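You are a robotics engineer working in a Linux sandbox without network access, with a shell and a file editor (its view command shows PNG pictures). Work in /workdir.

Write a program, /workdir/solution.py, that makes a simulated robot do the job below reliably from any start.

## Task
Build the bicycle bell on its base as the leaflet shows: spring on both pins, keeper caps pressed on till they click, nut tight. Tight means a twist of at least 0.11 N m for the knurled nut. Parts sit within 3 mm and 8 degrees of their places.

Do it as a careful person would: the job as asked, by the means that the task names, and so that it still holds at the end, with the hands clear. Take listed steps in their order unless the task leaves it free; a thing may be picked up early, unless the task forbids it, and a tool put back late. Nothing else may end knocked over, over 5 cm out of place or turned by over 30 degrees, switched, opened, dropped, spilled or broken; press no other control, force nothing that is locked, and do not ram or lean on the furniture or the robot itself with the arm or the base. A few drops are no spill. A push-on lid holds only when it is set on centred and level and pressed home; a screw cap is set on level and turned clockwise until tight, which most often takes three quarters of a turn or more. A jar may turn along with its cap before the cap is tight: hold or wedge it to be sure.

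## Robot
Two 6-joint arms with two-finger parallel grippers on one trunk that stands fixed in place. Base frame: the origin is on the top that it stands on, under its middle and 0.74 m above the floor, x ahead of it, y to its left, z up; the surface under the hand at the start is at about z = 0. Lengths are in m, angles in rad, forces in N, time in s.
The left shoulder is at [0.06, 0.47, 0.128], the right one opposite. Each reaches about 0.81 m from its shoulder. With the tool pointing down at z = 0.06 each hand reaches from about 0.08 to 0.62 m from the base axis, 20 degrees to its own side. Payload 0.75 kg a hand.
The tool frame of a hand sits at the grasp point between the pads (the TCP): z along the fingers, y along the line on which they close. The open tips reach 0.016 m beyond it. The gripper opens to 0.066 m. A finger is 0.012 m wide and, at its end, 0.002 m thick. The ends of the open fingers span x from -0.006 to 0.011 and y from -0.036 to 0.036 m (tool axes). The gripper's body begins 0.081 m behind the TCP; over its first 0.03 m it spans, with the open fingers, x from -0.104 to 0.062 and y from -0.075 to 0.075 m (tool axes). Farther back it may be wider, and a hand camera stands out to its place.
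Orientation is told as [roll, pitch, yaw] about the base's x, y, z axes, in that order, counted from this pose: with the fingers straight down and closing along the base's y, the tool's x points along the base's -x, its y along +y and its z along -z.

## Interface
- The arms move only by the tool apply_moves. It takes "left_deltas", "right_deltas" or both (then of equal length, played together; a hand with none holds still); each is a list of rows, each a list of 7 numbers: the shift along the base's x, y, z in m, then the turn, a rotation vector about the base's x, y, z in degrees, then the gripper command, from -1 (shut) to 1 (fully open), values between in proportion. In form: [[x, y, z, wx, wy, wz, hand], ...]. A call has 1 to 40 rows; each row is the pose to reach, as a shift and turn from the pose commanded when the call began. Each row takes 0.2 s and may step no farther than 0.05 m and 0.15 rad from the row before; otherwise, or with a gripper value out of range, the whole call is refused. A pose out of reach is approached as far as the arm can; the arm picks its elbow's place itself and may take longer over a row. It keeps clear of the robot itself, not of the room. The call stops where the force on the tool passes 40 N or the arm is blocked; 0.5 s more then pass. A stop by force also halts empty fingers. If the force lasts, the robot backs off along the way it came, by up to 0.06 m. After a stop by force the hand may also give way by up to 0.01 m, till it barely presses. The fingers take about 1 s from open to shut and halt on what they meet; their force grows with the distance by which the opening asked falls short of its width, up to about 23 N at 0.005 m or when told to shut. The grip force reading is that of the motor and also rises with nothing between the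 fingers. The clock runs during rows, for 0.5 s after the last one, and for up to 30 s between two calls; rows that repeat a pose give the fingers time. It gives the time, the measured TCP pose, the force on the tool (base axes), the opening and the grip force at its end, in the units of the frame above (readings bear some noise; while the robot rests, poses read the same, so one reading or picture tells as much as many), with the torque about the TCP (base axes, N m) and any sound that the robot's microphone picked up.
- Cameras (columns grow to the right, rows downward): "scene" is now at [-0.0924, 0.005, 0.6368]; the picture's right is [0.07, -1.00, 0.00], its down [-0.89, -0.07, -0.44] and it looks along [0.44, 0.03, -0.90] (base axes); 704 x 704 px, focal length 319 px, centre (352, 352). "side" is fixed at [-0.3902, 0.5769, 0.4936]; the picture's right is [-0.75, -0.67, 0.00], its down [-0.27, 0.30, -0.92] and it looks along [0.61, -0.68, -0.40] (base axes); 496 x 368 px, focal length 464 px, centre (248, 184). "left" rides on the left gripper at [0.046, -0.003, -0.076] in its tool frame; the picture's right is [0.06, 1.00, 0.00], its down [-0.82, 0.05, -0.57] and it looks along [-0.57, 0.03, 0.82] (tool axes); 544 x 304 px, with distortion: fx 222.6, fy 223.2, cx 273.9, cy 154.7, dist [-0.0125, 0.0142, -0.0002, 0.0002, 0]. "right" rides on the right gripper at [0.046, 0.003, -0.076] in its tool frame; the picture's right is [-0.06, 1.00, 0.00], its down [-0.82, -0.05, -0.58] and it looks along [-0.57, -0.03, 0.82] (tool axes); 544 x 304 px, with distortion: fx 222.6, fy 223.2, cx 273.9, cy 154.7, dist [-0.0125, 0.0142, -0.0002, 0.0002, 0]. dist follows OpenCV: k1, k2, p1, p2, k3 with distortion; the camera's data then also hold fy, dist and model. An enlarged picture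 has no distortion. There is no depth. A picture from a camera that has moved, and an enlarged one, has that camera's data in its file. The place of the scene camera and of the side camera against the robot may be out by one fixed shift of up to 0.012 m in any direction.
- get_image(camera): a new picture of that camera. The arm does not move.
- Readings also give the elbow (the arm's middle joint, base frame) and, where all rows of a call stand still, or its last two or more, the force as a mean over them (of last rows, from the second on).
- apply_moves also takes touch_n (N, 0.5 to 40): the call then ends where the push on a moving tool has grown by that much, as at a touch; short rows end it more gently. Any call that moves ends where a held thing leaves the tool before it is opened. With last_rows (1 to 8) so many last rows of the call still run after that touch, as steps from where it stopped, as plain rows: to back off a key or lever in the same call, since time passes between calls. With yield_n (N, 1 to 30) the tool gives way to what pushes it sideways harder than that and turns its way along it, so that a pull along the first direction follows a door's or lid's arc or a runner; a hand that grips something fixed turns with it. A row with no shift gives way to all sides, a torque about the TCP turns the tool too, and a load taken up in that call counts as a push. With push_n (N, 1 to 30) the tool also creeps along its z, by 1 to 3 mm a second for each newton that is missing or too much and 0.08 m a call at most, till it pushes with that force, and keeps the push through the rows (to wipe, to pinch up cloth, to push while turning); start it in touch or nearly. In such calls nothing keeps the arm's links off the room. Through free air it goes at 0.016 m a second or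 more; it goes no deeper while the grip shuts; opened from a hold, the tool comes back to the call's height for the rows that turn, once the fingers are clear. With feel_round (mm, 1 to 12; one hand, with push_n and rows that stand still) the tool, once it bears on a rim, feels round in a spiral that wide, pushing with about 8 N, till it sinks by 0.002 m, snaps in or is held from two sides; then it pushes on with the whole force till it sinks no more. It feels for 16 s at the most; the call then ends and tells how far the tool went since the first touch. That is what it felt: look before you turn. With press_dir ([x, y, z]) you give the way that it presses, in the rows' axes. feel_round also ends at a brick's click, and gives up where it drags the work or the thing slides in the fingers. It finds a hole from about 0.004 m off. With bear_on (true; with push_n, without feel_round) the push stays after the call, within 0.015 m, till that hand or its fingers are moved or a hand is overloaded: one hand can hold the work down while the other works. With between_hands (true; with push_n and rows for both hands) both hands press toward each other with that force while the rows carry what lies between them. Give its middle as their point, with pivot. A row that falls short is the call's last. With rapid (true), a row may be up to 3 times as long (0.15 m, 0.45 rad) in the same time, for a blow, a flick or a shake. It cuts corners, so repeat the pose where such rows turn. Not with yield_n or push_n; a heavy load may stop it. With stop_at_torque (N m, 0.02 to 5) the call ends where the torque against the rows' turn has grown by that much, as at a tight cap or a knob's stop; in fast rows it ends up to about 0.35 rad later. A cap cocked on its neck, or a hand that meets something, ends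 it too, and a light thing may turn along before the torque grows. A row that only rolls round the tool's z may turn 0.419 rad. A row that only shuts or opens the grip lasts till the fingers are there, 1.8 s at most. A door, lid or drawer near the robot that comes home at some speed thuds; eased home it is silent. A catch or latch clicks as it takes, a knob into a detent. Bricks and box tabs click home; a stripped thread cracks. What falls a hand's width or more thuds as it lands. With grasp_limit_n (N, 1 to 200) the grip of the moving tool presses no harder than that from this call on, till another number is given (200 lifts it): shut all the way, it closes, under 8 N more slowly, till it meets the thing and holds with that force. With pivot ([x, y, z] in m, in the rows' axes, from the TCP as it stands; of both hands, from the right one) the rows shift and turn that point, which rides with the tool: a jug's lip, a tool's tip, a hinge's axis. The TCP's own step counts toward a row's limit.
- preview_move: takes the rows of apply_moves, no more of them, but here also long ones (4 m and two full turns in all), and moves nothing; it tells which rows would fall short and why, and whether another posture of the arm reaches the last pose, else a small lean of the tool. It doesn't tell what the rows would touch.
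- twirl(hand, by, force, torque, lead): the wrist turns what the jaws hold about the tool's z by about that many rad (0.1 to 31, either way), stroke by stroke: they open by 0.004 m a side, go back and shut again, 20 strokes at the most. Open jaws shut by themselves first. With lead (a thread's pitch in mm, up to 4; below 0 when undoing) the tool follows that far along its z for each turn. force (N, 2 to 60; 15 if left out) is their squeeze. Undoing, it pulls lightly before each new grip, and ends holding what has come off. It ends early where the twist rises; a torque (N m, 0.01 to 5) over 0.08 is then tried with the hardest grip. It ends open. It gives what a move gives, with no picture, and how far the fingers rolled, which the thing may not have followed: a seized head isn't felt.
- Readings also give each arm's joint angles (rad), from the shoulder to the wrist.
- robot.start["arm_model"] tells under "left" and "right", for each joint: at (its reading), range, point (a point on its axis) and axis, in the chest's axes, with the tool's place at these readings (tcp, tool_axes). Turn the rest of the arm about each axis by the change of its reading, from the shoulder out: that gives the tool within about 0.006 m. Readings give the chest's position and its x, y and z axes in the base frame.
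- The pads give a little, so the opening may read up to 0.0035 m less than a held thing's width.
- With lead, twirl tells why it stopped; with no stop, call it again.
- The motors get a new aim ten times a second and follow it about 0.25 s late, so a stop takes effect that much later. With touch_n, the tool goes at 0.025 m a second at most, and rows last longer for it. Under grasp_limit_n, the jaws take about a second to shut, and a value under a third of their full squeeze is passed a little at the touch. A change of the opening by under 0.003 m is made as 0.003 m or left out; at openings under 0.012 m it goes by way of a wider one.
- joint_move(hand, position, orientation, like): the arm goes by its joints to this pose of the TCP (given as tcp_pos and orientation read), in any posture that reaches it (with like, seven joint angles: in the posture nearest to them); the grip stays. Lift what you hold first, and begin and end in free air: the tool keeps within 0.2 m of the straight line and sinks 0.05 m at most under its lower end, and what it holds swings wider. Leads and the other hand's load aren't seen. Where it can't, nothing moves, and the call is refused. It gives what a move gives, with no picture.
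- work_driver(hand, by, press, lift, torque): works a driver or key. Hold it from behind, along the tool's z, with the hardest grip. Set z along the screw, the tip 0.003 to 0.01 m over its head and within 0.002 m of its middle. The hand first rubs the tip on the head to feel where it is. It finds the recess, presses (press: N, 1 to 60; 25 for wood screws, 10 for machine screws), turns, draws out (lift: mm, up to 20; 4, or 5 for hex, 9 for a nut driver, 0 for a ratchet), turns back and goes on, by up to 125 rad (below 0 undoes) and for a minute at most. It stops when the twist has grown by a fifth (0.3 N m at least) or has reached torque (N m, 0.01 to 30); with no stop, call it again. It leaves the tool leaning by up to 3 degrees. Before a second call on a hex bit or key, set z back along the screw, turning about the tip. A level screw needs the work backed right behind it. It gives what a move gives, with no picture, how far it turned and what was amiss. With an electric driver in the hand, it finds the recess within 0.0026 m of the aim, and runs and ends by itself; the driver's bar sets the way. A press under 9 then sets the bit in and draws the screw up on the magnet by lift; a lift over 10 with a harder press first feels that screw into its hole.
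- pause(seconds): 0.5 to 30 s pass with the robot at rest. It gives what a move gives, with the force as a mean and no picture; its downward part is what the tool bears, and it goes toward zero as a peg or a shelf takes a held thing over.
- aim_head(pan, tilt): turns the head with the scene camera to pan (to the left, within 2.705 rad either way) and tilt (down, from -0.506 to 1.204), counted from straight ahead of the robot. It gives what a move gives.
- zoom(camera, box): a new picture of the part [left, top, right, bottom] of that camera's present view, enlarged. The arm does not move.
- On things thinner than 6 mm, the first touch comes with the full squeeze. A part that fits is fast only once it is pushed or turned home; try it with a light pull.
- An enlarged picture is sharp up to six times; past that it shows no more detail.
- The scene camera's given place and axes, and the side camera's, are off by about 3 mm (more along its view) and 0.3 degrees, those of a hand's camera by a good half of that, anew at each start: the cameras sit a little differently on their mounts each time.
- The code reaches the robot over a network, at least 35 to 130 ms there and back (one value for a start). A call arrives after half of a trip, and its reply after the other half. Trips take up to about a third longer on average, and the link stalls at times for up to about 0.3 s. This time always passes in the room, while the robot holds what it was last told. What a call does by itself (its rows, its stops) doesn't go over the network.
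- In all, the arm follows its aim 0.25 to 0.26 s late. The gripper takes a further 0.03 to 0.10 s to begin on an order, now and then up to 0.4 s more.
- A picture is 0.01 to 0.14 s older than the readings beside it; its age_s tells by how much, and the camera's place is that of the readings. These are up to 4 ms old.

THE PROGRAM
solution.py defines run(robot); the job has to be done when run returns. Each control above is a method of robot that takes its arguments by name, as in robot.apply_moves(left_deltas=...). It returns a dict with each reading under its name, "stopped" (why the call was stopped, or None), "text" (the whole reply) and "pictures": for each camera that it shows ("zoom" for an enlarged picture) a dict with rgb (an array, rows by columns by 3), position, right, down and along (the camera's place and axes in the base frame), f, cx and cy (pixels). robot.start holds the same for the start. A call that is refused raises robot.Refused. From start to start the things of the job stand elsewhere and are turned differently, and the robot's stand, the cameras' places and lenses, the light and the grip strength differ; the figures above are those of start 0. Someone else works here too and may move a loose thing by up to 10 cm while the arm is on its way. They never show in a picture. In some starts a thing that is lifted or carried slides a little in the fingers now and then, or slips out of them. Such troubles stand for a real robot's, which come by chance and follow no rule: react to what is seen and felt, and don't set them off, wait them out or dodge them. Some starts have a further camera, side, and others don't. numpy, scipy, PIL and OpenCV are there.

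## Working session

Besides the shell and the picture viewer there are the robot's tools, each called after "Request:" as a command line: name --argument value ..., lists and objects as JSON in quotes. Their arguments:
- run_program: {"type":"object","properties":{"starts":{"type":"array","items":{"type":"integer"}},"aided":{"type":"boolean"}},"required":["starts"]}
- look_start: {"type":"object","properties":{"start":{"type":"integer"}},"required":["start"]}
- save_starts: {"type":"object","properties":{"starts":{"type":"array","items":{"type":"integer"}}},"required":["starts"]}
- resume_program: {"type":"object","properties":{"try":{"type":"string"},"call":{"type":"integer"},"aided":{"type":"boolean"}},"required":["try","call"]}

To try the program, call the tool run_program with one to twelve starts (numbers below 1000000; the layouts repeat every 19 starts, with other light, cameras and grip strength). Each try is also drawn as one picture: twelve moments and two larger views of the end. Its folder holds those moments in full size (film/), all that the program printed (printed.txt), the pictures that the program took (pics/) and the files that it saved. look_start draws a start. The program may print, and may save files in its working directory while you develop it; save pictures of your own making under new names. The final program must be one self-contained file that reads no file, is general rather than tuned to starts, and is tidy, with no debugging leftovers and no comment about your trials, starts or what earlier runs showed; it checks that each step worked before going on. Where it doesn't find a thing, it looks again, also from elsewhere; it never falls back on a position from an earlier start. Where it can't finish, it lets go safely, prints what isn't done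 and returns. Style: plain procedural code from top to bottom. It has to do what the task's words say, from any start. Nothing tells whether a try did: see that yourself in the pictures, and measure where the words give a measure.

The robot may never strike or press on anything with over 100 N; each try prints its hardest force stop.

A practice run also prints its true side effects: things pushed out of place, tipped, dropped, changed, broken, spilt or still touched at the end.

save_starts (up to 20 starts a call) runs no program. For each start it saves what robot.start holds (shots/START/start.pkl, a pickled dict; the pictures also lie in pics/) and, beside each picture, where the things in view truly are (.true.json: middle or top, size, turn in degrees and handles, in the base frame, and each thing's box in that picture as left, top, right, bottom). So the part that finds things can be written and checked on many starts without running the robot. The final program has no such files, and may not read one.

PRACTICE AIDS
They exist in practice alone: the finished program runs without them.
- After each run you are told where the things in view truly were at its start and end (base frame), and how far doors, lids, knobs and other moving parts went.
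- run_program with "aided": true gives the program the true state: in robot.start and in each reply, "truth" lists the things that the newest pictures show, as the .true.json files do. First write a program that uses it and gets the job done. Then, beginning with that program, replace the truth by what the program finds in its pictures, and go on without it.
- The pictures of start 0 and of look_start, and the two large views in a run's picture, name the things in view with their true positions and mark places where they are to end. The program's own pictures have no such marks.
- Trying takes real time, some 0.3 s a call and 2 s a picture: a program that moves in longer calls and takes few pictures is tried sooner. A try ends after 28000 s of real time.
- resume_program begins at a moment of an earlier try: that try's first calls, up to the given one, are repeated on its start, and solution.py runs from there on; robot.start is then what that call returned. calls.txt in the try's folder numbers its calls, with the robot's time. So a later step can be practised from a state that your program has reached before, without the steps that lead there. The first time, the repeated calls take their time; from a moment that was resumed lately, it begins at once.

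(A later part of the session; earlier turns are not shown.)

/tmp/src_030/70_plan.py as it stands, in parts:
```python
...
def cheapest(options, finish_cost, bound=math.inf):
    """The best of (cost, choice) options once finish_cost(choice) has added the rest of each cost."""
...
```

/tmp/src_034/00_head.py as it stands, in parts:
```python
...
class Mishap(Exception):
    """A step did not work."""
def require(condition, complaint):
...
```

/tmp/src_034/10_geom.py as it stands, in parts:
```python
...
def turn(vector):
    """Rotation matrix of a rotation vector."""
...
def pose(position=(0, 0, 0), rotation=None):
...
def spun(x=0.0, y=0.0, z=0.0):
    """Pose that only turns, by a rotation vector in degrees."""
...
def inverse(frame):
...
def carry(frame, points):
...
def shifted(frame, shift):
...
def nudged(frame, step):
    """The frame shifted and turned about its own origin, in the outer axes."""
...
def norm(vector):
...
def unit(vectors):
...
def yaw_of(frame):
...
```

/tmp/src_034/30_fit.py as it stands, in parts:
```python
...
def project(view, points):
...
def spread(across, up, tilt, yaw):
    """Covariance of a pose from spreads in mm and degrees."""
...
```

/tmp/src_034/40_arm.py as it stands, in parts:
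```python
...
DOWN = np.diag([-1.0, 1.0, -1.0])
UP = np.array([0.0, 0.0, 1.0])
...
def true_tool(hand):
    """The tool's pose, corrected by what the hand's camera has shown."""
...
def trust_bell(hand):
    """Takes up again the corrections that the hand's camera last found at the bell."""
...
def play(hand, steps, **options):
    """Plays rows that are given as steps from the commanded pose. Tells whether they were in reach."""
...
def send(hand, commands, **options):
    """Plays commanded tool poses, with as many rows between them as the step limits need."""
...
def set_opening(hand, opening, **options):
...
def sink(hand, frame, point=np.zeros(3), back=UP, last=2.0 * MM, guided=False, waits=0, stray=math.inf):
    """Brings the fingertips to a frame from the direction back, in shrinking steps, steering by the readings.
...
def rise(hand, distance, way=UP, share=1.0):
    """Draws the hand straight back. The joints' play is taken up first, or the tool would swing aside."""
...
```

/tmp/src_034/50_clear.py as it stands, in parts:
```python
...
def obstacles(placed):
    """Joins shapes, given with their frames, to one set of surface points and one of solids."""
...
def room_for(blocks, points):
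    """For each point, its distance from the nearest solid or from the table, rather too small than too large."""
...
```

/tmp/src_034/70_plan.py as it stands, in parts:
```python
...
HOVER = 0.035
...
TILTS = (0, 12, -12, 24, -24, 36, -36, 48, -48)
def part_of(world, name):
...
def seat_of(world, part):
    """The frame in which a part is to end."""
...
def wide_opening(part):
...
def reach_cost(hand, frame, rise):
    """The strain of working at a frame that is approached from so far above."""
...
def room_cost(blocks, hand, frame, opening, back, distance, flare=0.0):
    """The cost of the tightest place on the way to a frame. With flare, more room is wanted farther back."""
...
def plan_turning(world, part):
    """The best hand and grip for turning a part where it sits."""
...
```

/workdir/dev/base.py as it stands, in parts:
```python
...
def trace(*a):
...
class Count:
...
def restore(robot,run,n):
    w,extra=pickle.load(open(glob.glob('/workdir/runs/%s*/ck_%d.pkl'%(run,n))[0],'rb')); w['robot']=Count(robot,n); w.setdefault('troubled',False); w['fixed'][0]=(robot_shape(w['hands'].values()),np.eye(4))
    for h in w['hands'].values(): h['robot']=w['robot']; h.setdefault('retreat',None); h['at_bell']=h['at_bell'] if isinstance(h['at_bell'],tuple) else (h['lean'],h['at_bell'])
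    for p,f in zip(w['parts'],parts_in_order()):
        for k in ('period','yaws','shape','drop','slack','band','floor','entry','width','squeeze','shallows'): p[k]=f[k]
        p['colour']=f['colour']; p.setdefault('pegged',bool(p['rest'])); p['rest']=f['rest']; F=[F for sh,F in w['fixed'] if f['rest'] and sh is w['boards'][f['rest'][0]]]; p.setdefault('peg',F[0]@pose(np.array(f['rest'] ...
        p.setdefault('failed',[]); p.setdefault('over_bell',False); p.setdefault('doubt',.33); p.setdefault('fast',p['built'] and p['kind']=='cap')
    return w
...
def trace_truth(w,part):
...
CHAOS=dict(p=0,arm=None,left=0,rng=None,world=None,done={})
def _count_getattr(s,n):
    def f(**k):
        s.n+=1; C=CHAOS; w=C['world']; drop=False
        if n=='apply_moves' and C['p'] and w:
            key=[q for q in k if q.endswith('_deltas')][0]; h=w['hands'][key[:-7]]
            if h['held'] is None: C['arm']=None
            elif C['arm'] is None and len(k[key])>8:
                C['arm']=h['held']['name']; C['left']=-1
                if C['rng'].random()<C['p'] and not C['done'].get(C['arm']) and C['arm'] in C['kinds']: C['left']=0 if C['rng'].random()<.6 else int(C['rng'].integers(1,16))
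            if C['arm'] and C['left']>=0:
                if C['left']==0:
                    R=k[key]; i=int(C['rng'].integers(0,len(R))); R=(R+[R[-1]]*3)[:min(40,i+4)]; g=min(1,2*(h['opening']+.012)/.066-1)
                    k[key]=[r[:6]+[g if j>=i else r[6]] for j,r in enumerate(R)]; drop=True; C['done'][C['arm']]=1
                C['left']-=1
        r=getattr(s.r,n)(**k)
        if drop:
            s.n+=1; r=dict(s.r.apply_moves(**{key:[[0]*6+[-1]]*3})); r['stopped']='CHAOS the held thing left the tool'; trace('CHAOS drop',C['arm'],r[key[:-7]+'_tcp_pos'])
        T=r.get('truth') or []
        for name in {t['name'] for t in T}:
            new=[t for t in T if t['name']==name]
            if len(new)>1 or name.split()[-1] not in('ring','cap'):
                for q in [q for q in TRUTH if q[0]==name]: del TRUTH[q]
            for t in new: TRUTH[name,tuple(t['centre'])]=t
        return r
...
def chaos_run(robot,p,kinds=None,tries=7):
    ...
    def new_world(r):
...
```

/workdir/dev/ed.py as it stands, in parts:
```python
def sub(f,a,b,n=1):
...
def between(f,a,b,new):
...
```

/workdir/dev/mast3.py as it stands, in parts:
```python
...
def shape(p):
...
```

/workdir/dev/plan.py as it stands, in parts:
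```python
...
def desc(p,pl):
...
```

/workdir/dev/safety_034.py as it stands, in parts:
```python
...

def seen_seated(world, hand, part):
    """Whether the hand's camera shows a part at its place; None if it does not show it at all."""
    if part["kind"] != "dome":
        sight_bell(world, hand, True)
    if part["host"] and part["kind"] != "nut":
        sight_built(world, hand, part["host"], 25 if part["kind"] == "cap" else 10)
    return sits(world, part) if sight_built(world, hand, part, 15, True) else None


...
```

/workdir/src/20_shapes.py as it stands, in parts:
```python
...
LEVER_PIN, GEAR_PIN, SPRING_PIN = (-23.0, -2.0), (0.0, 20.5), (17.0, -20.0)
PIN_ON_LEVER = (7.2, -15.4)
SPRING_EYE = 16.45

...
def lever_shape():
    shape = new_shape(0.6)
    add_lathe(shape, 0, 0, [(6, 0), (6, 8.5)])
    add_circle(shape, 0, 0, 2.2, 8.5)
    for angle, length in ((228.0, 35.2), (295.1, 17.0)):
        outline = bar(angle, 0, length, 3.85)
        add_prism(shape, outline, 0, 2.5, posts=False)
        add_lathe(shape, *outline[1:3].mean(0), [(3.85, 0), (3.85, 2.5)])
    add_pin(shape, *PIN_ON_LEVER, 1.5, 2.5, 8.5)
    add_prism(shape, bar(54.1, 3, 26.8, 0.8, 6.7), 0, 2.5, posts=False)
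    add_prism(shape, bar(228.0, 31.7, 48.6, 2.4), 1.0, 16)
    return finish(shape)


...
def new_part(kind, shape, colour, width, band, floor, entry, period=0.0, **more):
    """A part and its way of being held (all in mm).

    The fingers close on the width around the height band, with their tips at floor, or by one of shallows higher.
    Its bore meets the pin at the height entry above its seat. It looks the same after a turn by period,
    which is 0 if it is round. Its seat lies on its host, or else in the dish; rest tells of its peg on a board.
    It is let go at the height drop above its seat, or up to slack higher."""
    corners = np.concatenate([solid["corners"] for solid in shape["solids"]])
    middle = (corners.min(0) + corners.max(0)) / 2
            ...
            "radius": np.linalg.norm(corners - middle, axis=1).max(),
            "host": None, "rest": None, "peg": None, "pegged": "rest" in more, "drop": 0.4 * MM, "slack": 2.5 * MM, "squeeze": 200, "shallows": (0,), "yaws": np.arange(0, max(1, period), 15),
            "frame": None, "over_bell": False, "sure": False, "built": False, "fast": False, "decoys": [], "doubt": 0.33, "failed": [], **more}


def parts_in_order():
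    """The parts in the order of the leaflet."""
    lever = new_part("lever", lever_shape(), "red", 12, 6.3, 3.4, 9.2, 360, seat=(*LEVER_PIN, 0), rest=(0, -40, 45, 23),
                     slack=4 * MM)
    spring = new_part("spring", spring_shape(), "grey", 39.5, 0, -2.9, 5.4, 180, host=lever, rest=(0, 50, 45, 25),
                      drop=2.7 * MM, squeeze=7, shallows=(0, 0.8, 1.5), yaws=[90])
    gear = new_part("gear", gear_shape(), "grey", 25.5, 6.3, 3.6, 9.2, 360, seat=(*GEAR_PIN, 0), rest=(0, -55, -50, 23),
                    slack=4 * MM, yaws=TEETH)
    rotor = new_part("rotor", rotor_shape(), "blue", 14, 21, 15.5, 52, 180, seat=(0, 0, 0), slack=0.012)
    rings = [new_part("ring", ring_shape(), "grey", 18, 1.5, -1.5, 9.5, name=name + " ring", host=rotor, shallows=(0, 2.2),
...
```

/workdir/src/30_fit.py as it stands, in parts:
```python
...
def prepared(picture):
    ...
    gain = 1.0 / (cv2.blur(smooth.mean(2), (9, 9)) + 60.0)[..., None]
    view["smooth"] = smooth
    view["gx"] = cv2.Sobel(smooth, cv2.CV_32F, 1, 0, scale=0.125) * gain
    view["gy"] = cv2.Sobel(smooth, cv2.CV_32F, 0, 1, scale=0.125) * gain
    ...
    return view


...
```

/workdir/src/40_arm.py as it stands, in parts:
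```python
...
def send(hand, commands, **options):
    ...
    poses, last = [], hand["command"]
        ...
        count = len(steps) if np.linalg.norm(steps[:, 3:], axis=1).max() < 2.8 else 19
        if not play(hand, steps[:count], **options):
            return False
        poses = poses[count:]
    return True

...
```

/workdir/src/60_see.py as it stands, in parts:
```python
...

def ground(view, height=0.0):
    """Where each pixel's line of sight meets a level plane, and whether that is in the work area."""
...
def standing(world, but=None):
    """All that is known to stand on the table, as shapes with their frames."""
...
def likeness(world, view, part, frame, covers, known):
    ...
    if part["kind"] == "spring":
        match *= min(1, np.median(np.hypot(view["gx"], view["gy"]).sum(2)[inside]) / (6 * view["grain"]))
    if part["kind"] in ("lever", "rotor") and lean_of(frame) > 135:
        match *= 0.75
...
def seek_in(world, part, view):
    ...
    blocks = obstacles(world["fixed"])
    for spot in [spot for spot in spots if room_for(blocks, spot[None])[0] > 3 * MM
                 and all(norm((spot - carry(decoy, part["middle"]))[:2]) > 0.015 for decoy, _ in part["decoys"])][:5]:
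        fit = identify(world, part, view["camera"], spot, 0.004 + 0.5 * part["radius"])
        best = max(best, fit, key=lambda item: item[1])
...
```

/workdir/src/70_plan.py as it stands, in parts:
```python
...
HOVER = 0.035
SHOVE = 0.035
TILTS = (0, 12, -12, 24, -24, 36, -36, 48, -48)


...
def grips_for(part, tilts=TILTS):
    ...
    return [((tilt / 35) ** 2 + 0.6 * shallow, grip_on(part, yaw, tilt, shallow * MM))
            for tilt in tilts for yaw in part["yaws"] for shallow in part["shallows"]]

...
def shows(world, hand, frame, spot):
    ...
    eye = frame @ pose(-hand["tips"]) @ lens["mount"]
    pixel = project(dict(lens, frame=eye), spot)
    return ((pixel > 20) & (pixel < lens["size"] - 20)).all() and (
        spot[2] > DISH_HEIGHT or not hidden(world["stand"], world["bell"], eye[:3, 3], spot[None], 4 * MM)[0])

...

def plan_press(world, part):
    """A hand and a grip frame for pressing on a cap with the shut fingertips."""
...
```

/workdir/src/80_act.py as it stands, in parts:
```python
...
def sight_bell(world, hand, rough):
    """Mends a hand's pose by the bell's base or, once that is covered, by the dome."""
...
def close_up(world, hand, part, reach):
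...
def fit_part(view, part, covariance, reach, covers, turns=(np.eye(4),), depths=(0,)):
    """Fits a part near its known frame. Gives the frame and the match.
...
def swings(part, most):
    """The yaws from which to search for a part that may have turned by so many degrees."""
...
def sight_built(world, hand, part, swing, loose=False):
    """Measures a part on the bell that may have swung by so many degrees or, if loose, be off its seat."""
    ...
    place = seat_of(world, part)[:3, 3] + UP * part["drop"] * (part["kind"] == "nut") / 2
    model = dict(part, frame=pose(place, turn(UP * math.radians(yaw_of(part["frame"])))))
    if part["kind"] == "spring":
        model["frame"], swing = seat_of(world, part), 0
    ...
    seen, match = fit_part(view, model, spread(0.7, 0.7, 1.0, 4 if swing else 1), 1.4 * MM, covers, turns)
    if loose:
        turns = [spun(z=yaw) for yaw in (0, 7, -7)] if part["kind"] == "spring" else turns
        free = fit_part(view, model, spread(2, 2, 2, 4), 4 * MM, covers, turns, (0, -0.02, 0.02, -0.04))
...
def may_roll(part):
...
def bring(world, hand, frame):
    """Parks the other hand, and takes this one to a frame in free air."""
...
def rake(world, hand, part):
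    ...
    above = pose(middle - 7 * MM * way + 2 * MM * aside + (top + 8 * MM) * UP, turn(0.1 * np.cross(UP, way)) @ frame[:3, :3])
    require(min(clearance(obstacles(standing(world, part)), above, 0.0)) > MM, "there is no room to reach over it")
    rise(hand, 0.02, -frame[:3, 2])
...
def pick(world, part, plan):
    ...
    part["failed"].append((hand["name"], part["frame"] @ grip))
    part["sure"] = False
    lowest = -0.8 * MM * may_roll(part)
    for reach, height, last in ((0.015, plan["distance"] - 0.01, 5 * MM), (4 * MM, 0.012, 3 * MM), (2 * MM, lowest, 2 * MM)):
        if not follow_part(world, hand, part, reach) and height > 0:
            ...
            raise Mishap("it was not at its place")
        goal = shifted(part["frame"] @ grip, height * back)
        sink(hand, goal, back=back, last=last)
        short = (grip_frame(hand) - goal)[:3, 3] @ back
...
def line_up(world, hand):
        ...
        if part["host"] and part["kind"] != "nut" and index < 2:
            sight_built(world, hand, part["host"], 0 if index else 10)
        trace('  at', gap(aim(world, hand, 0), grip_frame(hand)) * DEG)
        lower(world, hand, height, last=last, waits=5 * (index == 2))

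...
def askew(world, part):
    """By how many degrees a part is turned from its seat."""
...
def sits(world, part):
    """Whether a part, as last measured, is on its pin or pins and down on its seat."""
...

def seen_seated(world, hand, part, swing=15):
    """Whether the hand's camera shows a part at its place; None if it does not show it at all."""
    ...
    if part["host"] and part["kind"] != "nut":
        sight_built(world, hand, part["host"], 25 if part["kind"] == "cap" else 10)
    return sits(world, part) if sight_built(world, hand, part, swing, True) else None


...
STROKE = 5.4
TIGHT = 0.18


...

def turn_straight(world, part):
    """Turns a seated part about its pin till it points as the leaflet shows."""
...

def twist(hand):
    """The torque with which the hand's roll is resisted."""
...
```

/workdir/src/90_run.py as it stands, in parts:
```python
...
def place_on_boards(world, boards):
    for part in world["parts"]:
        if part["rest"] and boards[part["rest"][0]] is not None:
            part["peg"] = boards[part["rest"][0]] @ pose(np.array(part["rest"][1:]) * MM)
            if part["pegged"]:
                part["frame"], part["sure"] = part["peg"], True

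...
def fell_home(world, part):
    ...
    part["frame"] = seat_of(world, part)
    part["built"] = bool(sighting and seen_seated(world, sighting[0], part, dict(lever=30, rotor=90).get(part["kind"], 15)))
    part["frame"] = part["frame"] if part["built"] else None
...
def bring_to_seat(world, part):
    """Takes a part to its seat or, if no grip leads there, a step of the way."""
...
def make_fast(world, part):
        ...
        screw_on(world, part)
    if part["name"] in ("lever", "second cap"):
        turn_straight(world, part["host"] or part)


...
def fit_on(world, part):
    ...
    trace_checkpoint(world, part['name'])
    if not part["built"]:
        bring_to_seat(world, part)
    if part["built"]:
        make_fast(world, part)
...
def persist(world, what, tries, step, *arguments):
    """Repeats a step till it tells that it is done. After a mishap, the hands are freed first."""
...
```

```bash
cd /workdir; cp -r src /tmp/src_040; cat > /tmp/e.py <<'EOF'
exec(open('/workdir/dev/ed.py').read())
sub('40_arm.py','''        if not play(hand, steps[:count], **options):
            return False
        poses = poses[count:]
''','''        reached, poses = play(hand, steps[:count], **options), poses[count:]
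        if not reached:
            return bool(poses) and send(hand, poses, **options)
''')
sub('60_see.py','''        match *= min(1, np.median(np.hypot(view["gx"], view["gy"]).sum(2)[inside]) / (6 * view["grain"]))
''','''        along = unit(project(view, carry(frame, [MM, 0, 0])) - project(view, frame[:3, 3]))
        ribs = np.abs(along[0] * view["gx"] + along[1] * view["gy"]).sum(2)[inside]
        match *= min(1.35, np.median(ribs) / 0.06)
''')
sub('60_see.py','''    for spot in [spot for spot in spots if room_for(blocks, spot[None])[0] > 3 * MM
                 and all(norm((spot - carry(decoy, part["middle"]))[:2]) > 0.015 for decoy, _ in part["decoys"])][:5]:
''','''    spots = [spot for spot in spots if room_for(blocks, spot[None])[0] > 3 * MM]
    if part["peg"] is not None and in_picture(view, part["peg"][:3, 3], 20):
        spots.insert(0, carry(part["peg"], part["middle"]))
    decoys = [carry(decoy, part["middle"]) for decoy, _ in part["decoys"]]
    for spot in [spot for spot in spots if all(norm((spot - decoy)[:2]) > 0.015 for decoy in decoys)][:5]:
''')
sub('60_see.py','''def ground(''','''def in_picture(view, point, border):
    pixel = project(view, point)
    return ((pixel > border) & (pixel < view["size"] - border)).all()


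def ground(''')
sub('30_fit.py','''    view["smooth"] = smooth
''','''    view["smooth"], view["size"] = smooth, np.array(smooth.shape[1::-1])
''')
sub('70_plan.py','''    pixel = project(dict(lens, frame=eye), spot)
    return ((pixel > 20) & (pixel < lens["size"] - 20)).all() and (
''','''    return in_picture(dict(lens, frame=eye), spot, 20) and (
''')
sub('70_plan.py','''            for tilt in tilts for yaw''','''            for tilt in tilts if tilt >= part["least_tilt"] for yaw''')
sub('20_shapes.py','''"shallows": (0,), ''','''"shallows": (0,), "least_tilt": -180, "swing": 0, ''')
sub('20_shapes.py','''                     slack=4 * MM)
    spring''','''                     slack=4 * MM, swing=30)
    spring''')
sub('20_shapes.py','yaws=[90])','yaws=[90], least_tilt=-30)')
sub('20_shapes.py','slack=0.012)','slack=0.012, swing=90)')
sub('20_shapes.py','''PIN_ON_LEVER = (7.2, -15.4)
''','''PIN_ON_LEVER, PADDLE_ANGLE = (7.2, -15.4), 228.0
''')
sub('20_shapes.py','((228.0, 35.2),','((PADDLE_ANGLE, 35.2),')
sub('20_shapes.py','bar(228.0, 31.7','bar(PADDLE_ANGLE, 31.7')
sub('70_plan.py','''def plan_press(''','''def plan_centring(world, lever):
    """A hand and a grip frame around the place where the lever's paddle belongs, with the camera facing the dish."""
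    paddle = seat_of(world, lever) @ spun(z=PADDLE_ANGLE) @ pose([41 * MM, 0, 9 * MM]) @ spun(z=180)
    blocks, options = obstacles(standing(world)), []
    for hand, tilt in itertools.product(world["hands"].values(), TILTS):
        frame = paddle @ spun(y=tilt) @ pose(rotation=DOWN)
        options.append(((tilt / 35) ** 2 + 0.3 * hand["parked"] + reach_cost(hand, frame, HOVER), (hand, frame)))
    return cheapest(options, lambda choice: (room_cost(blocks, *choice, PADDLE_OPENING, UP, HOVER), choice))[1]


def plan_press(''')
sub('70_plan.py','''SHOVE = 0.035
''','''SHOVE = 0.035
PADDLE_OPENING = 0.05
''')
sub('80_act.py','''    model = dict(part, frame=pose(place, turn(UP * math.radians(yaw_of(part["frame"])))))
''','''    model = dict(part, frame=pose(place, turn(UP * math.radians(yaw_of(part["frame"])))), middle=np.zeros(3))
''')
sub('80_act.py','''    if loose:
        turns = [spun(z=yaw) for yaw in (0, 7, -7)]''','''    if part["swing"] and 0 < match < 0.4:
        every = [spun(z=yaw) for yaw in swings(part, part["swing"])]
        swung = fit_part(close_up(world, hand, model, 0.015), model, spread(0.7, 0.7, 1.0, 4), 1.4 * MM, covers, every)
        seen, match = swung if swung[1] > max(0.4, 1.3 * match) else (seen, match)
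    if loose:
        turns = [spun(z=yaw) for yaw in (0, 7, -7)]''')
sub('80_act.py','''    part["sure"] = False
    lowest = -0.8 * MM * may_roll(part)
''','''    part["sure"], planned, lowest = False, part["frame"], -0.8 * MM * may_roll(part)
''')
sub('80_act.py','''        goal = shifted(part["frame"] @ grip, height * back)
        sink''','''        if norm(gap(planned, part["frame"])[3:]) > 0.22:
            part["sure"] = bool(part["failed"].pop())
            raise Mishap("it lies otherwise than it seemed")
        goal = shifted(part["frame"] @ grip, height * back)
        sink''')
sub('80_act.py','''            sight_built(world, hand, part["host"], 0 if index else 10)
''','''            sight_built(world, hand, part["host"], 0 if index else 10)
        require(part["kind"] != "spring" or abs(askew(world, part["host"])) < 8, "the lever has swung away")
''')
sub('80_act.py','''def seen_seated(world, hand, part, swing=15):''','''def seen_seated(world, hand, part):''')
sub('80_act.py','''        sight_built(world, hand, part["host"], 25 if part["kind"] == "cap" else 10)
    return sits(world, part) if sight_built(world, hand, part, swing, True) else None
''','''        if not sight_built(world, hand, part["host"], 25 if part["kind"] == "cap" else 10) and part["kind"] == "spring":
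            return None
    return sits(world, part) if sight_built(world, hand, part, 15, True) else None
''')
sub('90_run.py',''', part, dict(lever=30, rotor=90).get(part["kind"], 15)))''',''', part))''')
between('80_act.py','def turn_straight','def twist(','''def seen_straight(world, hand, part):
    sight_bell(world, hand, True)
    seen = sight_built(world, hand, part, 15)
    trace('  askew', askew(world, part))
    trace_truth(world, part)
    return seen and abs(askew(world, part)) < STRAIGHT


def centre_lever(world, lever):
    """Swings the lever to its place, unless it is there: the fingers shut around where its paddle belongs."""
    plan = plan_centring(world, lever)
    if plan is None:
        return True
    hand, frame = plan
    trace('== centre', hand['name'], np.degrees(math.asin(frame[2, 0])))
    trust_bell(hand)
    set_opening(hand, PADDLE_OPENING)
    bring(world, hand, shifted(frame, (HOVER + 0.015) * UP))
    if seen_straight(world, hand, lever):
        return True
    sink(hand, shifted(frame, 0.015 * UP), last=4 * MM)
    sight_bell(world, hand, False)
    require(sink(hand, frame) < 4 * MM, "the fingers did not get down to it")
    set_opening(hand, 0.0)
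    set_opening(hand, PADDLE_OPENING)
    lever["frame"] = seat_of(world, lever)
    rise(hand, HOVER + 0.015)
    return seen_straight(world, hand, lever)


def turn_straight(world, rotor):
    """Turns the rotor by its hub till it points as the leaflet shows, unless it does."""
    trace('  askew', askew(world, rotor))
    plan = plan_turning(world, rotor) if abs(askew(world, rotor)) > STRAIGHT else None
    if plan is None:
        return True
    hand, grip = plan["hand"], plan["grip"]
    trust_bell(hand)
    set_opening(hand, wide_opening(rotor))
    bring(world, hand, shifted(rotor["frame"] @ grip, (HOVER + 0.015) * UP))
    for height, last in ((0.015, 4 * MM), (0.0, 2 * MM)):
        sight_bell(world, hand, height > 0)
        sight_built(world, hand, rotor, 5)
        short = sink(hand, shifted(rotor["frame"] @ grip, height * UP), last=last)
        require(short < 4 * MM, "the fingers did not get down to it")
    set_opening(hand, 0.0)
    about, angle = pose(rotor["frame"][:3, 3]), np.clip(-askew(world, rotor), -30, 30)
    tool, swing = true_tool(hand), about @ spun(z=angle) @ inverse(about)
    send(hand, [nudged(hand["command"], gap(tool, swing @ tool) * share) for share in (0.5, 1, 1)])
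    rotor["frame"] = swing @ rotor["frame"]
    set_opening(hand, wide_opening(rotor))
    rise(hand, HOVER + 0.015)
    return seen_straight(world, hand, rotor)


''')
sub('80_act.py','''TIGHT = 0.18
''','''TIGHT = 0.18  # N m
STRAIGHT = 3.5  # degrees
''')
sub('90_run.py','''    if part["name"] in ("lever", "second cap"):
        turn_straight(world, part["host"] or part)
''','')
sub('90_run.py','''    if not part["built"]:
        bring_to_seat(world, part)
''','''    if part["kind"] == "spring" and abs(askew(world, part["host"])) > STRAIGHT:
        centre_lever(world, part["host"])
    if not part["built"]:
        bring_to_seat(world, part)
''')
sub('90_run.py','''        for part in world["parts"]:
            if not persist(world, part["name"], 24''','''        for part in world["parts"]:
            if part["kind"] == "dome":
                persist(world, "rotor", 7, turn_straight, part_of(world, "rotor"))
                persist(world, "lever", 4, centre_lever, part_of(world, "lever"))
            if not persist(world, part["name"], 24''')
EOF
python /tmp/e.py
sed -i "s/'squeeze','shallows'): p\[k\]=f\[k\]/'squeeze','shallows','least_tilt','swing'): p[k]=f[k]/" dev/base.py; cat dev/plan.py
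```

```text
exec(open('/workdir/dev/base.py').read())
from fake import Fake
def offline(n):
    r=Fake(n); H={k:new_hand(r,k) for k in('left','right')}; D=pickle.load(open(f'/workdir/dev/w{n}.pkl','rb')); st=pickle.load(open(f'/workdir/shots/{n}/start.pkl','rb'))
    w=dict(robot=r,hands=H,lenses={k:lens_of(st['pictures'][k],new_hand(type('R',(),dict(start=st)),k)['read']) for k in H},fixed=[(robot_shape(H.values()),np.eye(4))],parts=parts_in_order(),stand=stand_shape(),post=post_shape(),bell=D['S'])
    w['fixed']+=[(w['stand'],D['S']),(gear_board_shape(),D['B'][0]),(dome_board_shape(),D['B'][1])]+([(leaflet_shape(),D['L'])] if D['L'] is not None else [])
    T={t['name'].split()[-1]:t for t in r.truth}
    for p,F in zip(w['parts'],D['P']):
        t=T.get(p['kind'])
        if F is None or (p['kind']=='nut' and t['tilt']==0): F=pose([*(t['centre'][:2]+D['B'][0][:2,3]-[u for u in r.truth if u['name']=='gear board'][0]['centre'][:2]),t['foot_top_z'][0]])@spun(z=t['yaw'])
        if not p['rest']: F[2,3]+=t['centre'][2]-carry(F,p['middle'])[2]
        p['frame']=F
    return w
def desc(p,pl):
    G=pl['grip']; return '%s%s%.0f%s'%(p['kind'][:2],pl['hand']['name'][0].upper(),np.degrees(math.atan2(G[2,0],-G[2,2])),('r%.0f'%np.degrees(math.asin(G[2,1])) if abs(G[2,1])>.01 else '')+('s' if pl['back'][2]<.999 else ''))
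if __name__=='__main__':
  for n in eval(sys.argv[1]):
    w=offline(n); t0=time.time(); s='%d:'%n
    for p in w['parts']:
        on=len(sys.argv)<3 or p['kind'] in sys.argv[2]
        for k in range(4 if on else 0):
            c,pl=plan_direct(w,p)
            if pl: s+=' %s(%.1f)'%(desc(p,pl),c); break
            c,pl=plan_relay(w,p)
            if not pl: s+=' %s-FAIL'%p['kind']; break
            B=obstacles(standing(w,p)); F0=F=plan_place(B,free_spots(w,B,p),pl['hand'],p,pl['grip'])[1]
            s+=' [%s(%.1f)>%s]'%(desc(p,pl),c,np.round(F[:3,3]*100).astype(int))
            z=F[:3,2]; z2=UP if z[2]>.7 else unit(z*[1,1,0]); F=pose(F[:3,3],turn(unit(np.cross(z,z2))*math.acos(min(1,z@z2)))@F[:3,:3]); F[2,3]+=carry(F0,p['corners'])[:,2].min()-carry(F,p['corners'])[:,2].min(); p['frame']=F; p['pegged']=False
        p['frame']=seat_of(w,p); p['built']=True
        if on and p['kind']=='cap':
            pl=plan_press(w,p); s+=' P%s'%(pl[0]['name'][0]+'%.0f'%(180-lean_of(pl[1])) if pl else '-FAIL')
        if on and p['name'] in('lever','second cap'):
            pl=plan_turning(w,p['host'] or p); s+=' T%s'%(desc(p,pl)[2:] if pl else '-FAIL')
        if on and p['kind']=='nut':
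            h,f=plan_screwing(w,p); s+=' S%s%.1f'%(h['name'][0],reach_cost(h,shifted(f,-HOVER*UP),HOVER))
    print(s,'%.0fs'%(time.time()-t0),flush=True)
```

```bash
cd /workdir; python - <<'EOF'
s=open('dev/plan.py').read()
s=s.replace("""        if on and p['name'] in('lever','second cap'):
            pl=plan_turning(w,p['host'] or p); s+=' T%s'%(desc(p,pl)[2:] if pl else '-FAIL')""","""        if on and p['name']=='second cap':
            pl=plan_turning(w,p['host'] or p); s+=' T%s'%(desc(p,pl)[2:] if pl else '-FAIL')
        if p['name'] in('lever','second cap'):
            pl=plan_centring(w,w['parts'][0]); s+=' C%s'%(pl[0]['name'][0]+'%.0f'%np.degrees(math.asin(pl[1][2,0])) if pl else '-FAIL')""")
open('dev/plan.py','w').write(s)
EOF
python dev/plan.py "range(0,10)" spring > /tmp/a.txt & python dev/plan.py "range(10,19)" spring > /tmp/b.txt; wait; cat /tmp/a.txt /tmp/b.txt
```

```text
0: Cl0 spL12(1.3) riL-24(0.6) riR-12(0.3) Cl0 1s
1: Cl0 spL12(1.5) riR-24(0.7) riR12(0.2) Cl0 2s
2: Cl0 spL12(0.9) riL-12(1.0) riR24(0.6) Cl0 2s
3: Cl0 spL12(0.9) riR-12(0.3) riR0(0.1) Cl0 1s
4: Cr0 spR24(1.7) riR0(0.1) riR0(0.1) Cr0 1s
5: Cl0 spL-24s(2.2) riR-12(0.3) riR0(0.1) Cl0 2s
6: Cl0 spL12(0.9) riR24(0.7) riR12(0.2) Cl0 1s
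7: Cl0 spL36s(3.4) riL12(0.3) riR-12(0.3) Cl0 2s
8: Cr0 spR12(1.3) riL-12(0.2) riL0(0.1) Cr0 1s
9: Cl0 spR12(1.6) riR0(0.1) riR0(0.1) Cl0 1s
10: Cl0 spL12(1.3) riR-12(0.7) riR12(0.3) Cl0 2s
11: Cl0 spL24(1.5) riL-24(0.7) riR-24(0.7) Cl0 2s
12: Cl0 spL12(2.0) riR12(0.2) riR0(0.1) Cl0 1s
13: Cl0 spL-12(0.9) riR-12(0.3) riR0(0.1) Cl0 1s
14: Cl0 spL12(1.1) riR12(0.3) riR0(0.1) Cl0 1s
15: Cl0 spL12(0.8) riL-24(0.6) riR24(0.6) Cl0 1s
16: Cl0 spL12(0.9) riR0(0.1) riR0(0.1) Cl0 1s
17: Cl0 spL12(1.6) riL0(0.2) riL-12(0.5) Cl0 1s
18: Cl0 spL12(1.6) riR-12(0.3) riR0(0.1) Cl0 2s
```

```bash
cd /workdir; sed -i "s/C\['left'\]=0 if C\['rng'\].random()<.6 else/C['left']=0 if C['rng'].random()<C.get('early',.6) else/" dev/base.py
cat > solution.py <<'EOF'
exec(open('/workdir/dev/base.py').read())
def _run(robot):
    global PADDLE_ANGLE, STRAIGHT
    world = new_world(robot); lever=world['parts'][0]
    if persist(world, "survey", 3, prepare):
        for part in world["parts"][:2]:
            if not persist(world, part["name"], 24, fit_on, part):
                break
            if part is lever:
                PADDLE_ANGLE, STRAIGHT = 228+CHAOS['rng'].choice([-20,-12,7]), 0
                trace('== knock',PADDLE_ANGLE)
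                persist(world,'lever',1,centre_lever,lever)
                PADDLE_ANGLE, STRAIGHT = 228.0, 3.5
        persist(world,'lever',3,centre_lever,lever)
    persist(world, "arms", 3, park_both)
    print([p['name'] for p in world['parts'] if p['built']])
def run(robot):
    CHAOS['early']=1
    chaos_run(robot, 1.0, ['spring'], 8)
EOF
```

```text
(no output)
```

Request:
run_program --starts '[9,11,3,4,8,12,14,18]' --aided true

```text
start 9: the program ran to its end; ended at 365 s after 328 calls; force stops 0; side effects: none; picture: runs/041_start9/film.png
truly, at the start (base frame, m): thumb lever middle [0.264, 0.142, 0.032], turned -120.0 degrees; return spring middle [0.221, 0.054, 0.025], turned -120.0 degrees; step gear middle [0.192, 0.192, 0.027], turned -120.0 degrees; bell rotor middle [0.327, 0.068, 0.008], turned 86.0 degrees; striker ring middle [0.276, -0.223, 0.025], turned -84.0 degrees; striker ring middle [0.281, -0.278, 0.025], turned -84.0 degrees; bell dome middle [0.413, -0.062, 0.018], turned 169.0 degrees; keeper cap middle [0.286, -0.327, 0.024], turned -84.0 degrees; keeper cap middle [0.291, -0.372, 0.024], turned -84.0 degrees; knurled nut middle [0.174, -0.291, 0.007], turned -175.0 degrees; dome board middle [0.338, -0.287, 0.013], turned -84.0 degrees; gear board middle [0.208, 0.12, 0.016], turned -120.0 degrees; leaflet middle [0.603, -0.092, 0.133], turned -96.0 degrees
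truly, at the end (base frame, m): thumb lever middle [0.261, -0.03, 0.087], turned -90.0 degrees; return spring middle [0.251, -0.061, 0.081], turned -95.0 degrees; step gear middle [0.191, 0.193, 0.027], turned -120.0 degrees; bell rotor middle [0.327, 0.068, 0.008], turned 86.0 degrees; striker ring middle [0.276, -0.223, 0.025], turned -84.0 degrees; striker ring middle [0.281, -0.278, 0.025], turned -84.0 degrees; bell dome middle [0.413, -0.062, 0.018], turned 169.0 degrees; keeper cap middle [0.286, -0.327, 0.024], turned -84.0 degrees; keeper cap middle [0.291, -0.372, 0.024], turned -84.0 degrees; knurled nut middle [0.174, -0.291, 0.007], turned -175.0 degrees; dome board middle [0.338, -0.287, 0.013], turned -84.0 degrees; gear board middle [0.207, 0.121, 0.016], turned -120.0 degrees
Trouble with the spring: CHAOS the held thing left the tool
Trouble with the spring: the fingers did not get down to it
['lever', 'spring']
time 290

start 11: the program ran to its end; ended at 358 s after 323 calls; force stops 0; side effects: bl spring is still touched; picture: runs/041_start11/film.png
truly, at the start (base frame, m): thumb lever middle [0.226, 0.254, 0.032], turned -76.0 degrees; return spring middle [0.256, 0.161, 0.025], turned -76.0 degrees; step gear middle [0.138, 0.239, 0.027], turned -76.0 degrees; bell rotor middle [0.392, 0.085, 0.013], turned -22.0 degrees; striker ring middle [0.233, -0.105, 0.025], turned -77.0 degrees; striker ring middle [0.246, -0.159, 0.025], turned -77.0 degrees; bell dome middle [0.355, -0.198, 0.032], turned 57.0 degrees; keeper cap middle [0.257, -0.207, 0.024], turned -77.0 degrees; keeper cap middle [0.267, -0.251, 0.024], turned -77.0 degrees; knurled nut middle [0.26, -0.317, 0.007], turned -36.0 degrees; dome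 board middle [0.303, -0.161, 0.013], turned -77.0 degrees; gear board middle [0.2, 0.198, 0.016], turned -76.0 degrees; leaflet middle [0.648, -0.009, 0.133], turned -95.0 degrees
truly, at the end (base frame, m): thumb lever middle [0.31, 0.12, 0.087], turned -82.0 degrees; return spring middle [0.3, 0.084, 0.182], turned -95.0 degrees; step gear middle [0.139, 0.239, 0.027], turned -76.0 degrees; bell rotor middle [0.392, 0.085, 0.013], turned -22.0 degrees; striker ring middle [0.233, -0.105, 0.025], turned -77.0 degrees; striker ring middle [0.246, -0.159, 0.025], turned -77.0 degrees; bell dome middle [0.355, -0.198, 0.032], turned 57.0 degrees; keeper cap middle [0.257, -0.207, 0.024], turned -77.0 degrees; keeper cap middle [0.267, -0.251, 0.024], turned -77.0 degrees; knurled nut middle [0.26, -0.317, 0.007], turned -36.0 degrees; gear board middle [0.201, 0.198, 0.016], turned -76.0 degrees; dome board middle [0.303, -0.161, 0.013], turned -77.0 degrees; leaflet middle [0.648, -0.009, 0.133], turned -95.0 degrees
Trouble with the spring: CHAOS the held thing left the tool
Trouble with the spring: the lever has swung away
Trouble with the spring: there is no place to put it down
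Trouble with the spring: there is no place to put it down
Trouble with the spring: there is no place to put it down
Trouble with the spring: there is no place to put it down
Trouble with the spring: there is no place to put it down
Trouble with the spring: there is no place to put it down
GIVEUP spring
Trouble with the lever: there is no place to put it down
Trouble with the lever: there is no place to put it down
Trouble with the lever: there is no place to put it down
Trouble with the arms: there is no place to put it down
Trouble with the arms: there is no place to put it down
Trouble with the arms: there is no place to put it down
['lever']
time 317

start 3: the program ran to its end; ended at 320 s after 299 calls; force stops 0; side effects: none; picture: runs/041_start3/film.png
truly, at the start (base frame, m): thumb lever middle [0.198, 0.261, 0.032], turned -63.0 degrees; return spring middle [0.249, 0.177, 0.025], turned -63.0 degrees; step gear middle [0.117, 0.227, 0.027], turned -63.0 degrees; bell rotor middle [0.311, -0.015, 0.013], turned 2.0 degrees; striker ring middle [0.137, -0.156, 0.025], turned -94.0 degrees; striker ring middle [0.133, -0.211, 0.025], turned -94.0 degrees; bell dome middle [0.301, -0.341, 0.025], turned -130.0 degrees; keeper cap middle [0.129, -0.26, 0.024], turned -94.0 degrees; keeper cap middle [0.126, -0.305, 0.024], turned -94.0 degrees; knurled nut middle [0.073, -0.033, 0.007], turned 12.0 degrees; dome board middle [0.187, -0.23, 0.013], turned -94.0 degrees; leaflet middle [0.494, 0.0, 0.133], turned -78.0 degrees; stock pack middle [0.572, -0.52, 0.03], turned -98.0 degrees
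truly, at the end (base frame, m): thumb lever middle [0.161, 0.07, 0.087], turned -90.0 degrees; return spring middle [0.151, 0.039, 0.081], turned 86.0 degrees; step gear middle [0.116, 0.227, 0.027], turned -63.0 degrees; bell rotor middle [0.311, -0.015, 0.013], turned 2.0 degrees; striker ring middle [0.137, -0.156, 0.025], turned -94.0 degrees; striker ring middle [0.133, -0.211, 0.025], turned -94.0 degrees; bell dome middle [0.301, -0.341, 0.025], turned -130.0 degrees; keeper cap middle [0.129, -0.26, 0.024], turned -94.0 degrees; keeper cap middle [0.126, -0.305, 0.024], turned -94.0 degrees; knurled nut middle [0.073, -0.033, 0.007], turned 12.0 degrees; dome board middle [0.187, -0.23, 0.013], turned -94.0 degrees; gear board middle [0.186, 0.201, 0.016], turned -63.0 degrees; stock pack middle [0.572, -0.52, 0.03], turned -98.0 degrees
Trouble with the spring: CHAOS the held thing left the tool
['lever', 'spring']
time 266

start 4: the program ran to its end; ended at 436 s after 294 calls; force stops 0; side effects: none; picture: runs/041_start4/film.png
truly, at the start (base frame, m): thumb lever middle [0.311, 0.153, 0.032], turned -85.0 degrees; return spring middle [0.327, 0.057, 0.025], turned -85.0 degrees; step gear middle [0.223, 0.152, 0.027], turned -85.0 degrees; bell rotor middle [0.161, -0.21, 0.013], turned 136.0 degrees; striker ring middle [0.294, -0.287, 0.025], turned -88.0 degrees; striker ring middle [0.296, -0.342, 0.025], turned -88.0 degrees; bell dome middle [0.411, -0.207, 0.024], turned -89.0 degrees; keeper cap middle [0.298, -0.392, 0.024], turned -88.0 degrees; keeper cap middle [0.299, -0.436, 0.024], turned -88.0 degrees; knurled nut middle [0.296, -0.225, 0.007], turned -161.0 degrees; dome board middle [0.352, -0.355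, 0.013], turned -88.0 degrees; leaflet middle [0.613, -0.14, 0.133], turned -96.0 degrees
truly, at the end (base frame, m): 
Trouble with the spring: CHAOS the held thing left the tool
Trouble with the spring: no hand can take it
Trouble with the spring: no hand can take it
Trouble with the spring: no hand can take it
Trouble with the spring: no hand can take it
Trouble with the spring: no hand can take it
Trouble with the spring: no hand can take it
Trouble with the spring: no hand can take it
GIVEUP spring
['lever']
time 444

start 8: the program ran to its end; ended at 445 s after 410 calls; force stops 0; side effects: none; picture: runs/041_start8/film.png
truly, at the start (base frame, m): thumb lever middle [0.206, -0.214, 0.032], turned 86.0 degrees; return spring middle [0.205, -0.117, 0.025], turned 86.0 degrees; step gear middle [0.293, -0.227, 0.027], turned 86.0 degrees; bell rotor middle [0.312, -0.09, 0.027], turned 136.0 degrees; striker ring middle [0.239, 0.114, 0.025], turned 75.0 degrees; striker ring middle [0.253, 0.167, 0.025], turned 75.0 degrees; bell dome middle [0.343, 0.182, 0.018], turned -159.0 degrees; keeper cap middle [0.266, 0.215, 0.024], turned 75.0 degrees; keeper cap middle [0.278, 0.259, 0.024], turned 75.0 degrees; knurled nut middle [0.066, -0.037, 0.007], turned -174.0 degrees; gear board middle [0.247, -0.169, 0.016], turned 86.0 degrees; dome board middle [0.204, 0.196, 0.013], turned 75.0 degrees
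truly, at the end (base frame, m): thumb lever middle [0.139, -0.07, 0.087], turned 89.0 degrees; return spring middle [0.146, -0.039, 0.081], turned -84.0 degrees; step gear middle [0.294, -0.225, 0.027], turned 86.0 degrees; bell rotor middle [0.315, -0.088, 0.027], turned 135.0 degrees; striker ring middle [0.239, 0.114, 0.025], turned 75.0 degrees; striker ring middle [0.253, 0.167, 0.025], turned 75.0 degrees; bell dome middle [0.343, 0.182, 0.018], turned -159.0 degrees; keeper cap middle [0.266, 0.215, 0.024], turned 75.0 degrees; keeper cap middle [0.278, 0.259, 0.024], turned 75.0 degrees; knurled nut middle [0.066, -0.037, 0.007], turned -174.0 degrees; dome board middle [0.204, 0.196, 0.013], turned 75.0 degrees; gear board middle [0.249, -0.166, 0.016], turned 86.0 degrees
Trouble with the spring: CHAOS the held thing left the tool
['lever', 'spring']
time 379

start 12: the program ran to its end; ended at 326 s after 306 calls; force stops 0; side effects: none; picture: runs/041_start12/film.png
truly, at the start (base frame, m): thumb lever middle [0.359, 0.171, 0.032], turned -129.0 degrees; return spring middle [0.303, 0.091, 0.025], turned -129.0 degrees; step gear middle [0.295, 0.233, 0.027], turned -129.0 degrees; bell rotor middle [0.213, -0.084, 0.013], turned -10.0 degrees; striker ring middle [0.15, -0.198, 0.025], turned -98.0 degrees; striker ring middle [0.142, -0.253, 0.025], turned -98.0 degrees; bell dome middle [0.296, -0.203, 0.027], turned -61.0 degrees; keeper cap middle [0.135, -0.302, 0.024], turned -98.0 degrees; keeper cap middle [0.129, -0.347, 0.024], turned -98.0 degrees; knurled nut middle [0.057, -0.221, 0.008], turned 39.0 degrees; gear board middle [0.3, 0.158, 0.016], turned -129.0 degrees; dome board middle [0.195, -0.275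, 0.013], turned -98.0 degrees; leaflet middle [0.62, -0.027, 0.133], turned -93.0 degrees
truly, at the end (base frame, m): thumb lever middle [0.261, 0.02, 0.087], turned -90.0 degrees; return spring middle [0.251, -0.011, 0.081], turned -95.0 degrees; step gear middle [0.295, 0.233, 0.027], turned -129.0 degrees; bell rotor middle [0.213, -0.084, 0.013], turned -10.0 degrees; striker ring middle [0.15, -0.198, 0.025], turned -98.0 degrees; striker ring middle [0.142, -0.253, 0.025], turned -98.0 degrees; bell dome middle [0.296, -0.203, 0.027], turned -61.0 degrees; keeper cap middle [0.135, -0.302, 0.024], turned -98.0 degrees; keeper cap middle [0.129, -0.347, 0.024], turned -98.0 degrees; knurled nut middle [0.057, -0.221, 0.008], turned 39.0 degrees; dome board middle [0.195, -0.275, 0.013], turned -98.0 degrees; gear board middle [0.299, 0.158, 0.016], turned -129.0 degrees
Trouble with the spring: CHAOS the held thing left the tool
['lever', 'spring']
time 268

start 14: the program ran to its end; ended at 409 s after 316 calls; force stops 0; side effects: none; picture: runs/041_start14/film.png
truly, at the start (base frame, m): thumb lever middle [0.242, 0.199, 0.032], turned -54.0 degrees; return spring middle [0.304, 0.124, 0.025], turned -54.0 degrees; step gear middle [0.166, 0.154, 0.027], turned -54.0 degrees; bell rotor middle [0.204, -0.074, 0.013], turned 73.0 degrees; striker ring middle [0.206, -0.219, 0.025], turned -72.0 degrees; striker ring middle [0.223, -0.271, 0.025], turned -72.0 degrees; bell dome middle [0.378, -0.109, 0.021], turned -115.0 degrees; keeper cap middle [0.239, -0.319, 0.024], turned -72.0 degrees; keeper cap middle [0.253, -0.362, 0.024], turned -72.0 degrees; knurled nut middle [0.242, -0.427, 0.007], turned 101.0 degrees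; dome board middle [0.28, -0.268, 0.013], turned -72.0 degrees; gear board middle [0.238, 0.139, 0.016], turned -54.0 degrees; leaflet middle [0.575, -0.08, 0.133], turned -97.0 degrees
truly, at the end (base frame, m): thumb lever middle [0.311, 0.021, 0.087], turned -91.0 degrees; return spring middle [0.27, 0.0, 0.003], turned 98.0 degrees; step gear middle [0.166, 0.154, 0.027], turned -54.0 degrees; bell rotor middle [0.204, -0.074, 0.013], turned 73.0 degrees; striker ring middle [0.206, -0.219, 0.025], turned -72.0 degrees; striker ring middle [0.223, -0.271, 0.025], turned -72.0 degrees; bell dome middle [0.378, -0.109, 0.021], turned -115.0 degrees; keeper cap middle [0.239, -0.319, 0.024], turned -72.0 degrees; keeper cap middle [0.253, -0.362, 0.024], turned -72.0 degrees; knurled nut middle [0.242, -0.427, 0.007], turned 101.0 degrees; dome board middle [0.28, -0.268, 0.013], turned -72.0 degrees; gear board middle [0.238, 0.139, 0.016], turned -54.0 degrees
Trouble with the spring: CHAOS the held thing left the tool
Trouble with the spring: stopped in row 5 (left hand): the held thing left the tool; the commanded pose is now the measured one
Trouble with the spring: no hand can take it
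Trouble with the spring: no hand can take it
Trouble with the spring: no hand can take it
Trouble with the spring: no hand can take it
Trouble with the spring: no hand can take it
Trouble with the spring: no hand can take it
GIVEUP spring
['lever']
time 380

start 18: the program ran to its end; ended at 1224 s after 659 calls; force stops 0; side effects: none; picture: runs/041_start18/film.png
truly, at the start (base frame, m): thumb lever middle [0.269, 0.217, 0.032], turned -118.0 degrees; return spring middle [0.23, 0.127, 0.025], turned -118.0 degrees; step gear middle [0.195, 0.265, 0.027], turned -118.0 degrees; bell rotor middle [0.141, -0.071, 0.013], turned -170.0 degrees; striker ring middle [0.062, -0.16, 0.025], turned -100.0 degrees; striker ring middle [0.052, -0.214, 0.025], turned -100.0 degrees; bell dome middle [0.247, -0.11, 0.018], turned 92.0 degrees; keeper cap middle [0.043, -0.264, 0.024], turned -100.0 degrees; keeper cap middle [0.035, -0.308, 0.024], turned -100.0 degrees; knurled nut middle [0.153, -0.338, 0.021], turned -91.0 degrees; leaflet middle [0.496, 0.025, 0.133], turned -96.0 degrees; gear board middle [0.213, 0.193, 0.016], turned -118.0 degrees; dome board middle [0.103, -0.239, 0.013], turned -100.0 degrees
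truly, at the end (base frame, m): thumb lever middle [0.161, 0.07, 0.087], turned -89.0 degrees; return spring middle [0.154, 0.068, 0.084], turned 108.0 degrees; step gear middle [0.195, 0.264, 0.027], turned -118.0 degrees; bell rotor middle [0.141, -0.071, 0.013], turned -170.0 degrees; striker ring middle [0.062, -0.16, 0.025], turned -100.0 degrees; striker ring middle [0.052, -0.214, 0.025], turned -100.0 degrees; bell dome middle [0.247, -0.11, 0.018], turned 92.0 degrees; keeper cap middle [0.043, -0.264, 0.024], turned -100.0 degrees; keeper cap middle [0.035, -0.308, 0.024], turned -100.0 degrees; knurled nut middle [0.153, -0.338, 0.021], turned -91.0 degrees; gear board middle [0.213, 0.192, 0.016], turned -118.0 degrees; dome board middle [0.103, -0.239, 0.013], turned -100.0 degrees; stock pack middle [0.572, -0.52, 0.03], turned -98.0 degrees
Trouble with the spring: CHAOS the held thing left the tool
Trouble with the spring: what was taken for it is something else
Trouble with the spring: what was taken for it is something else
Trouble with the spring: what was taken for it is something else
Trouble with the spring: what was taken for it is something else
Trouble with the spring: what was taken for it is something else
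Trouble with the spring: what was taken for it is something else
Trouble with the spring: what was taken for it is something else
GIVEUP spring
['lever']
time 880
```

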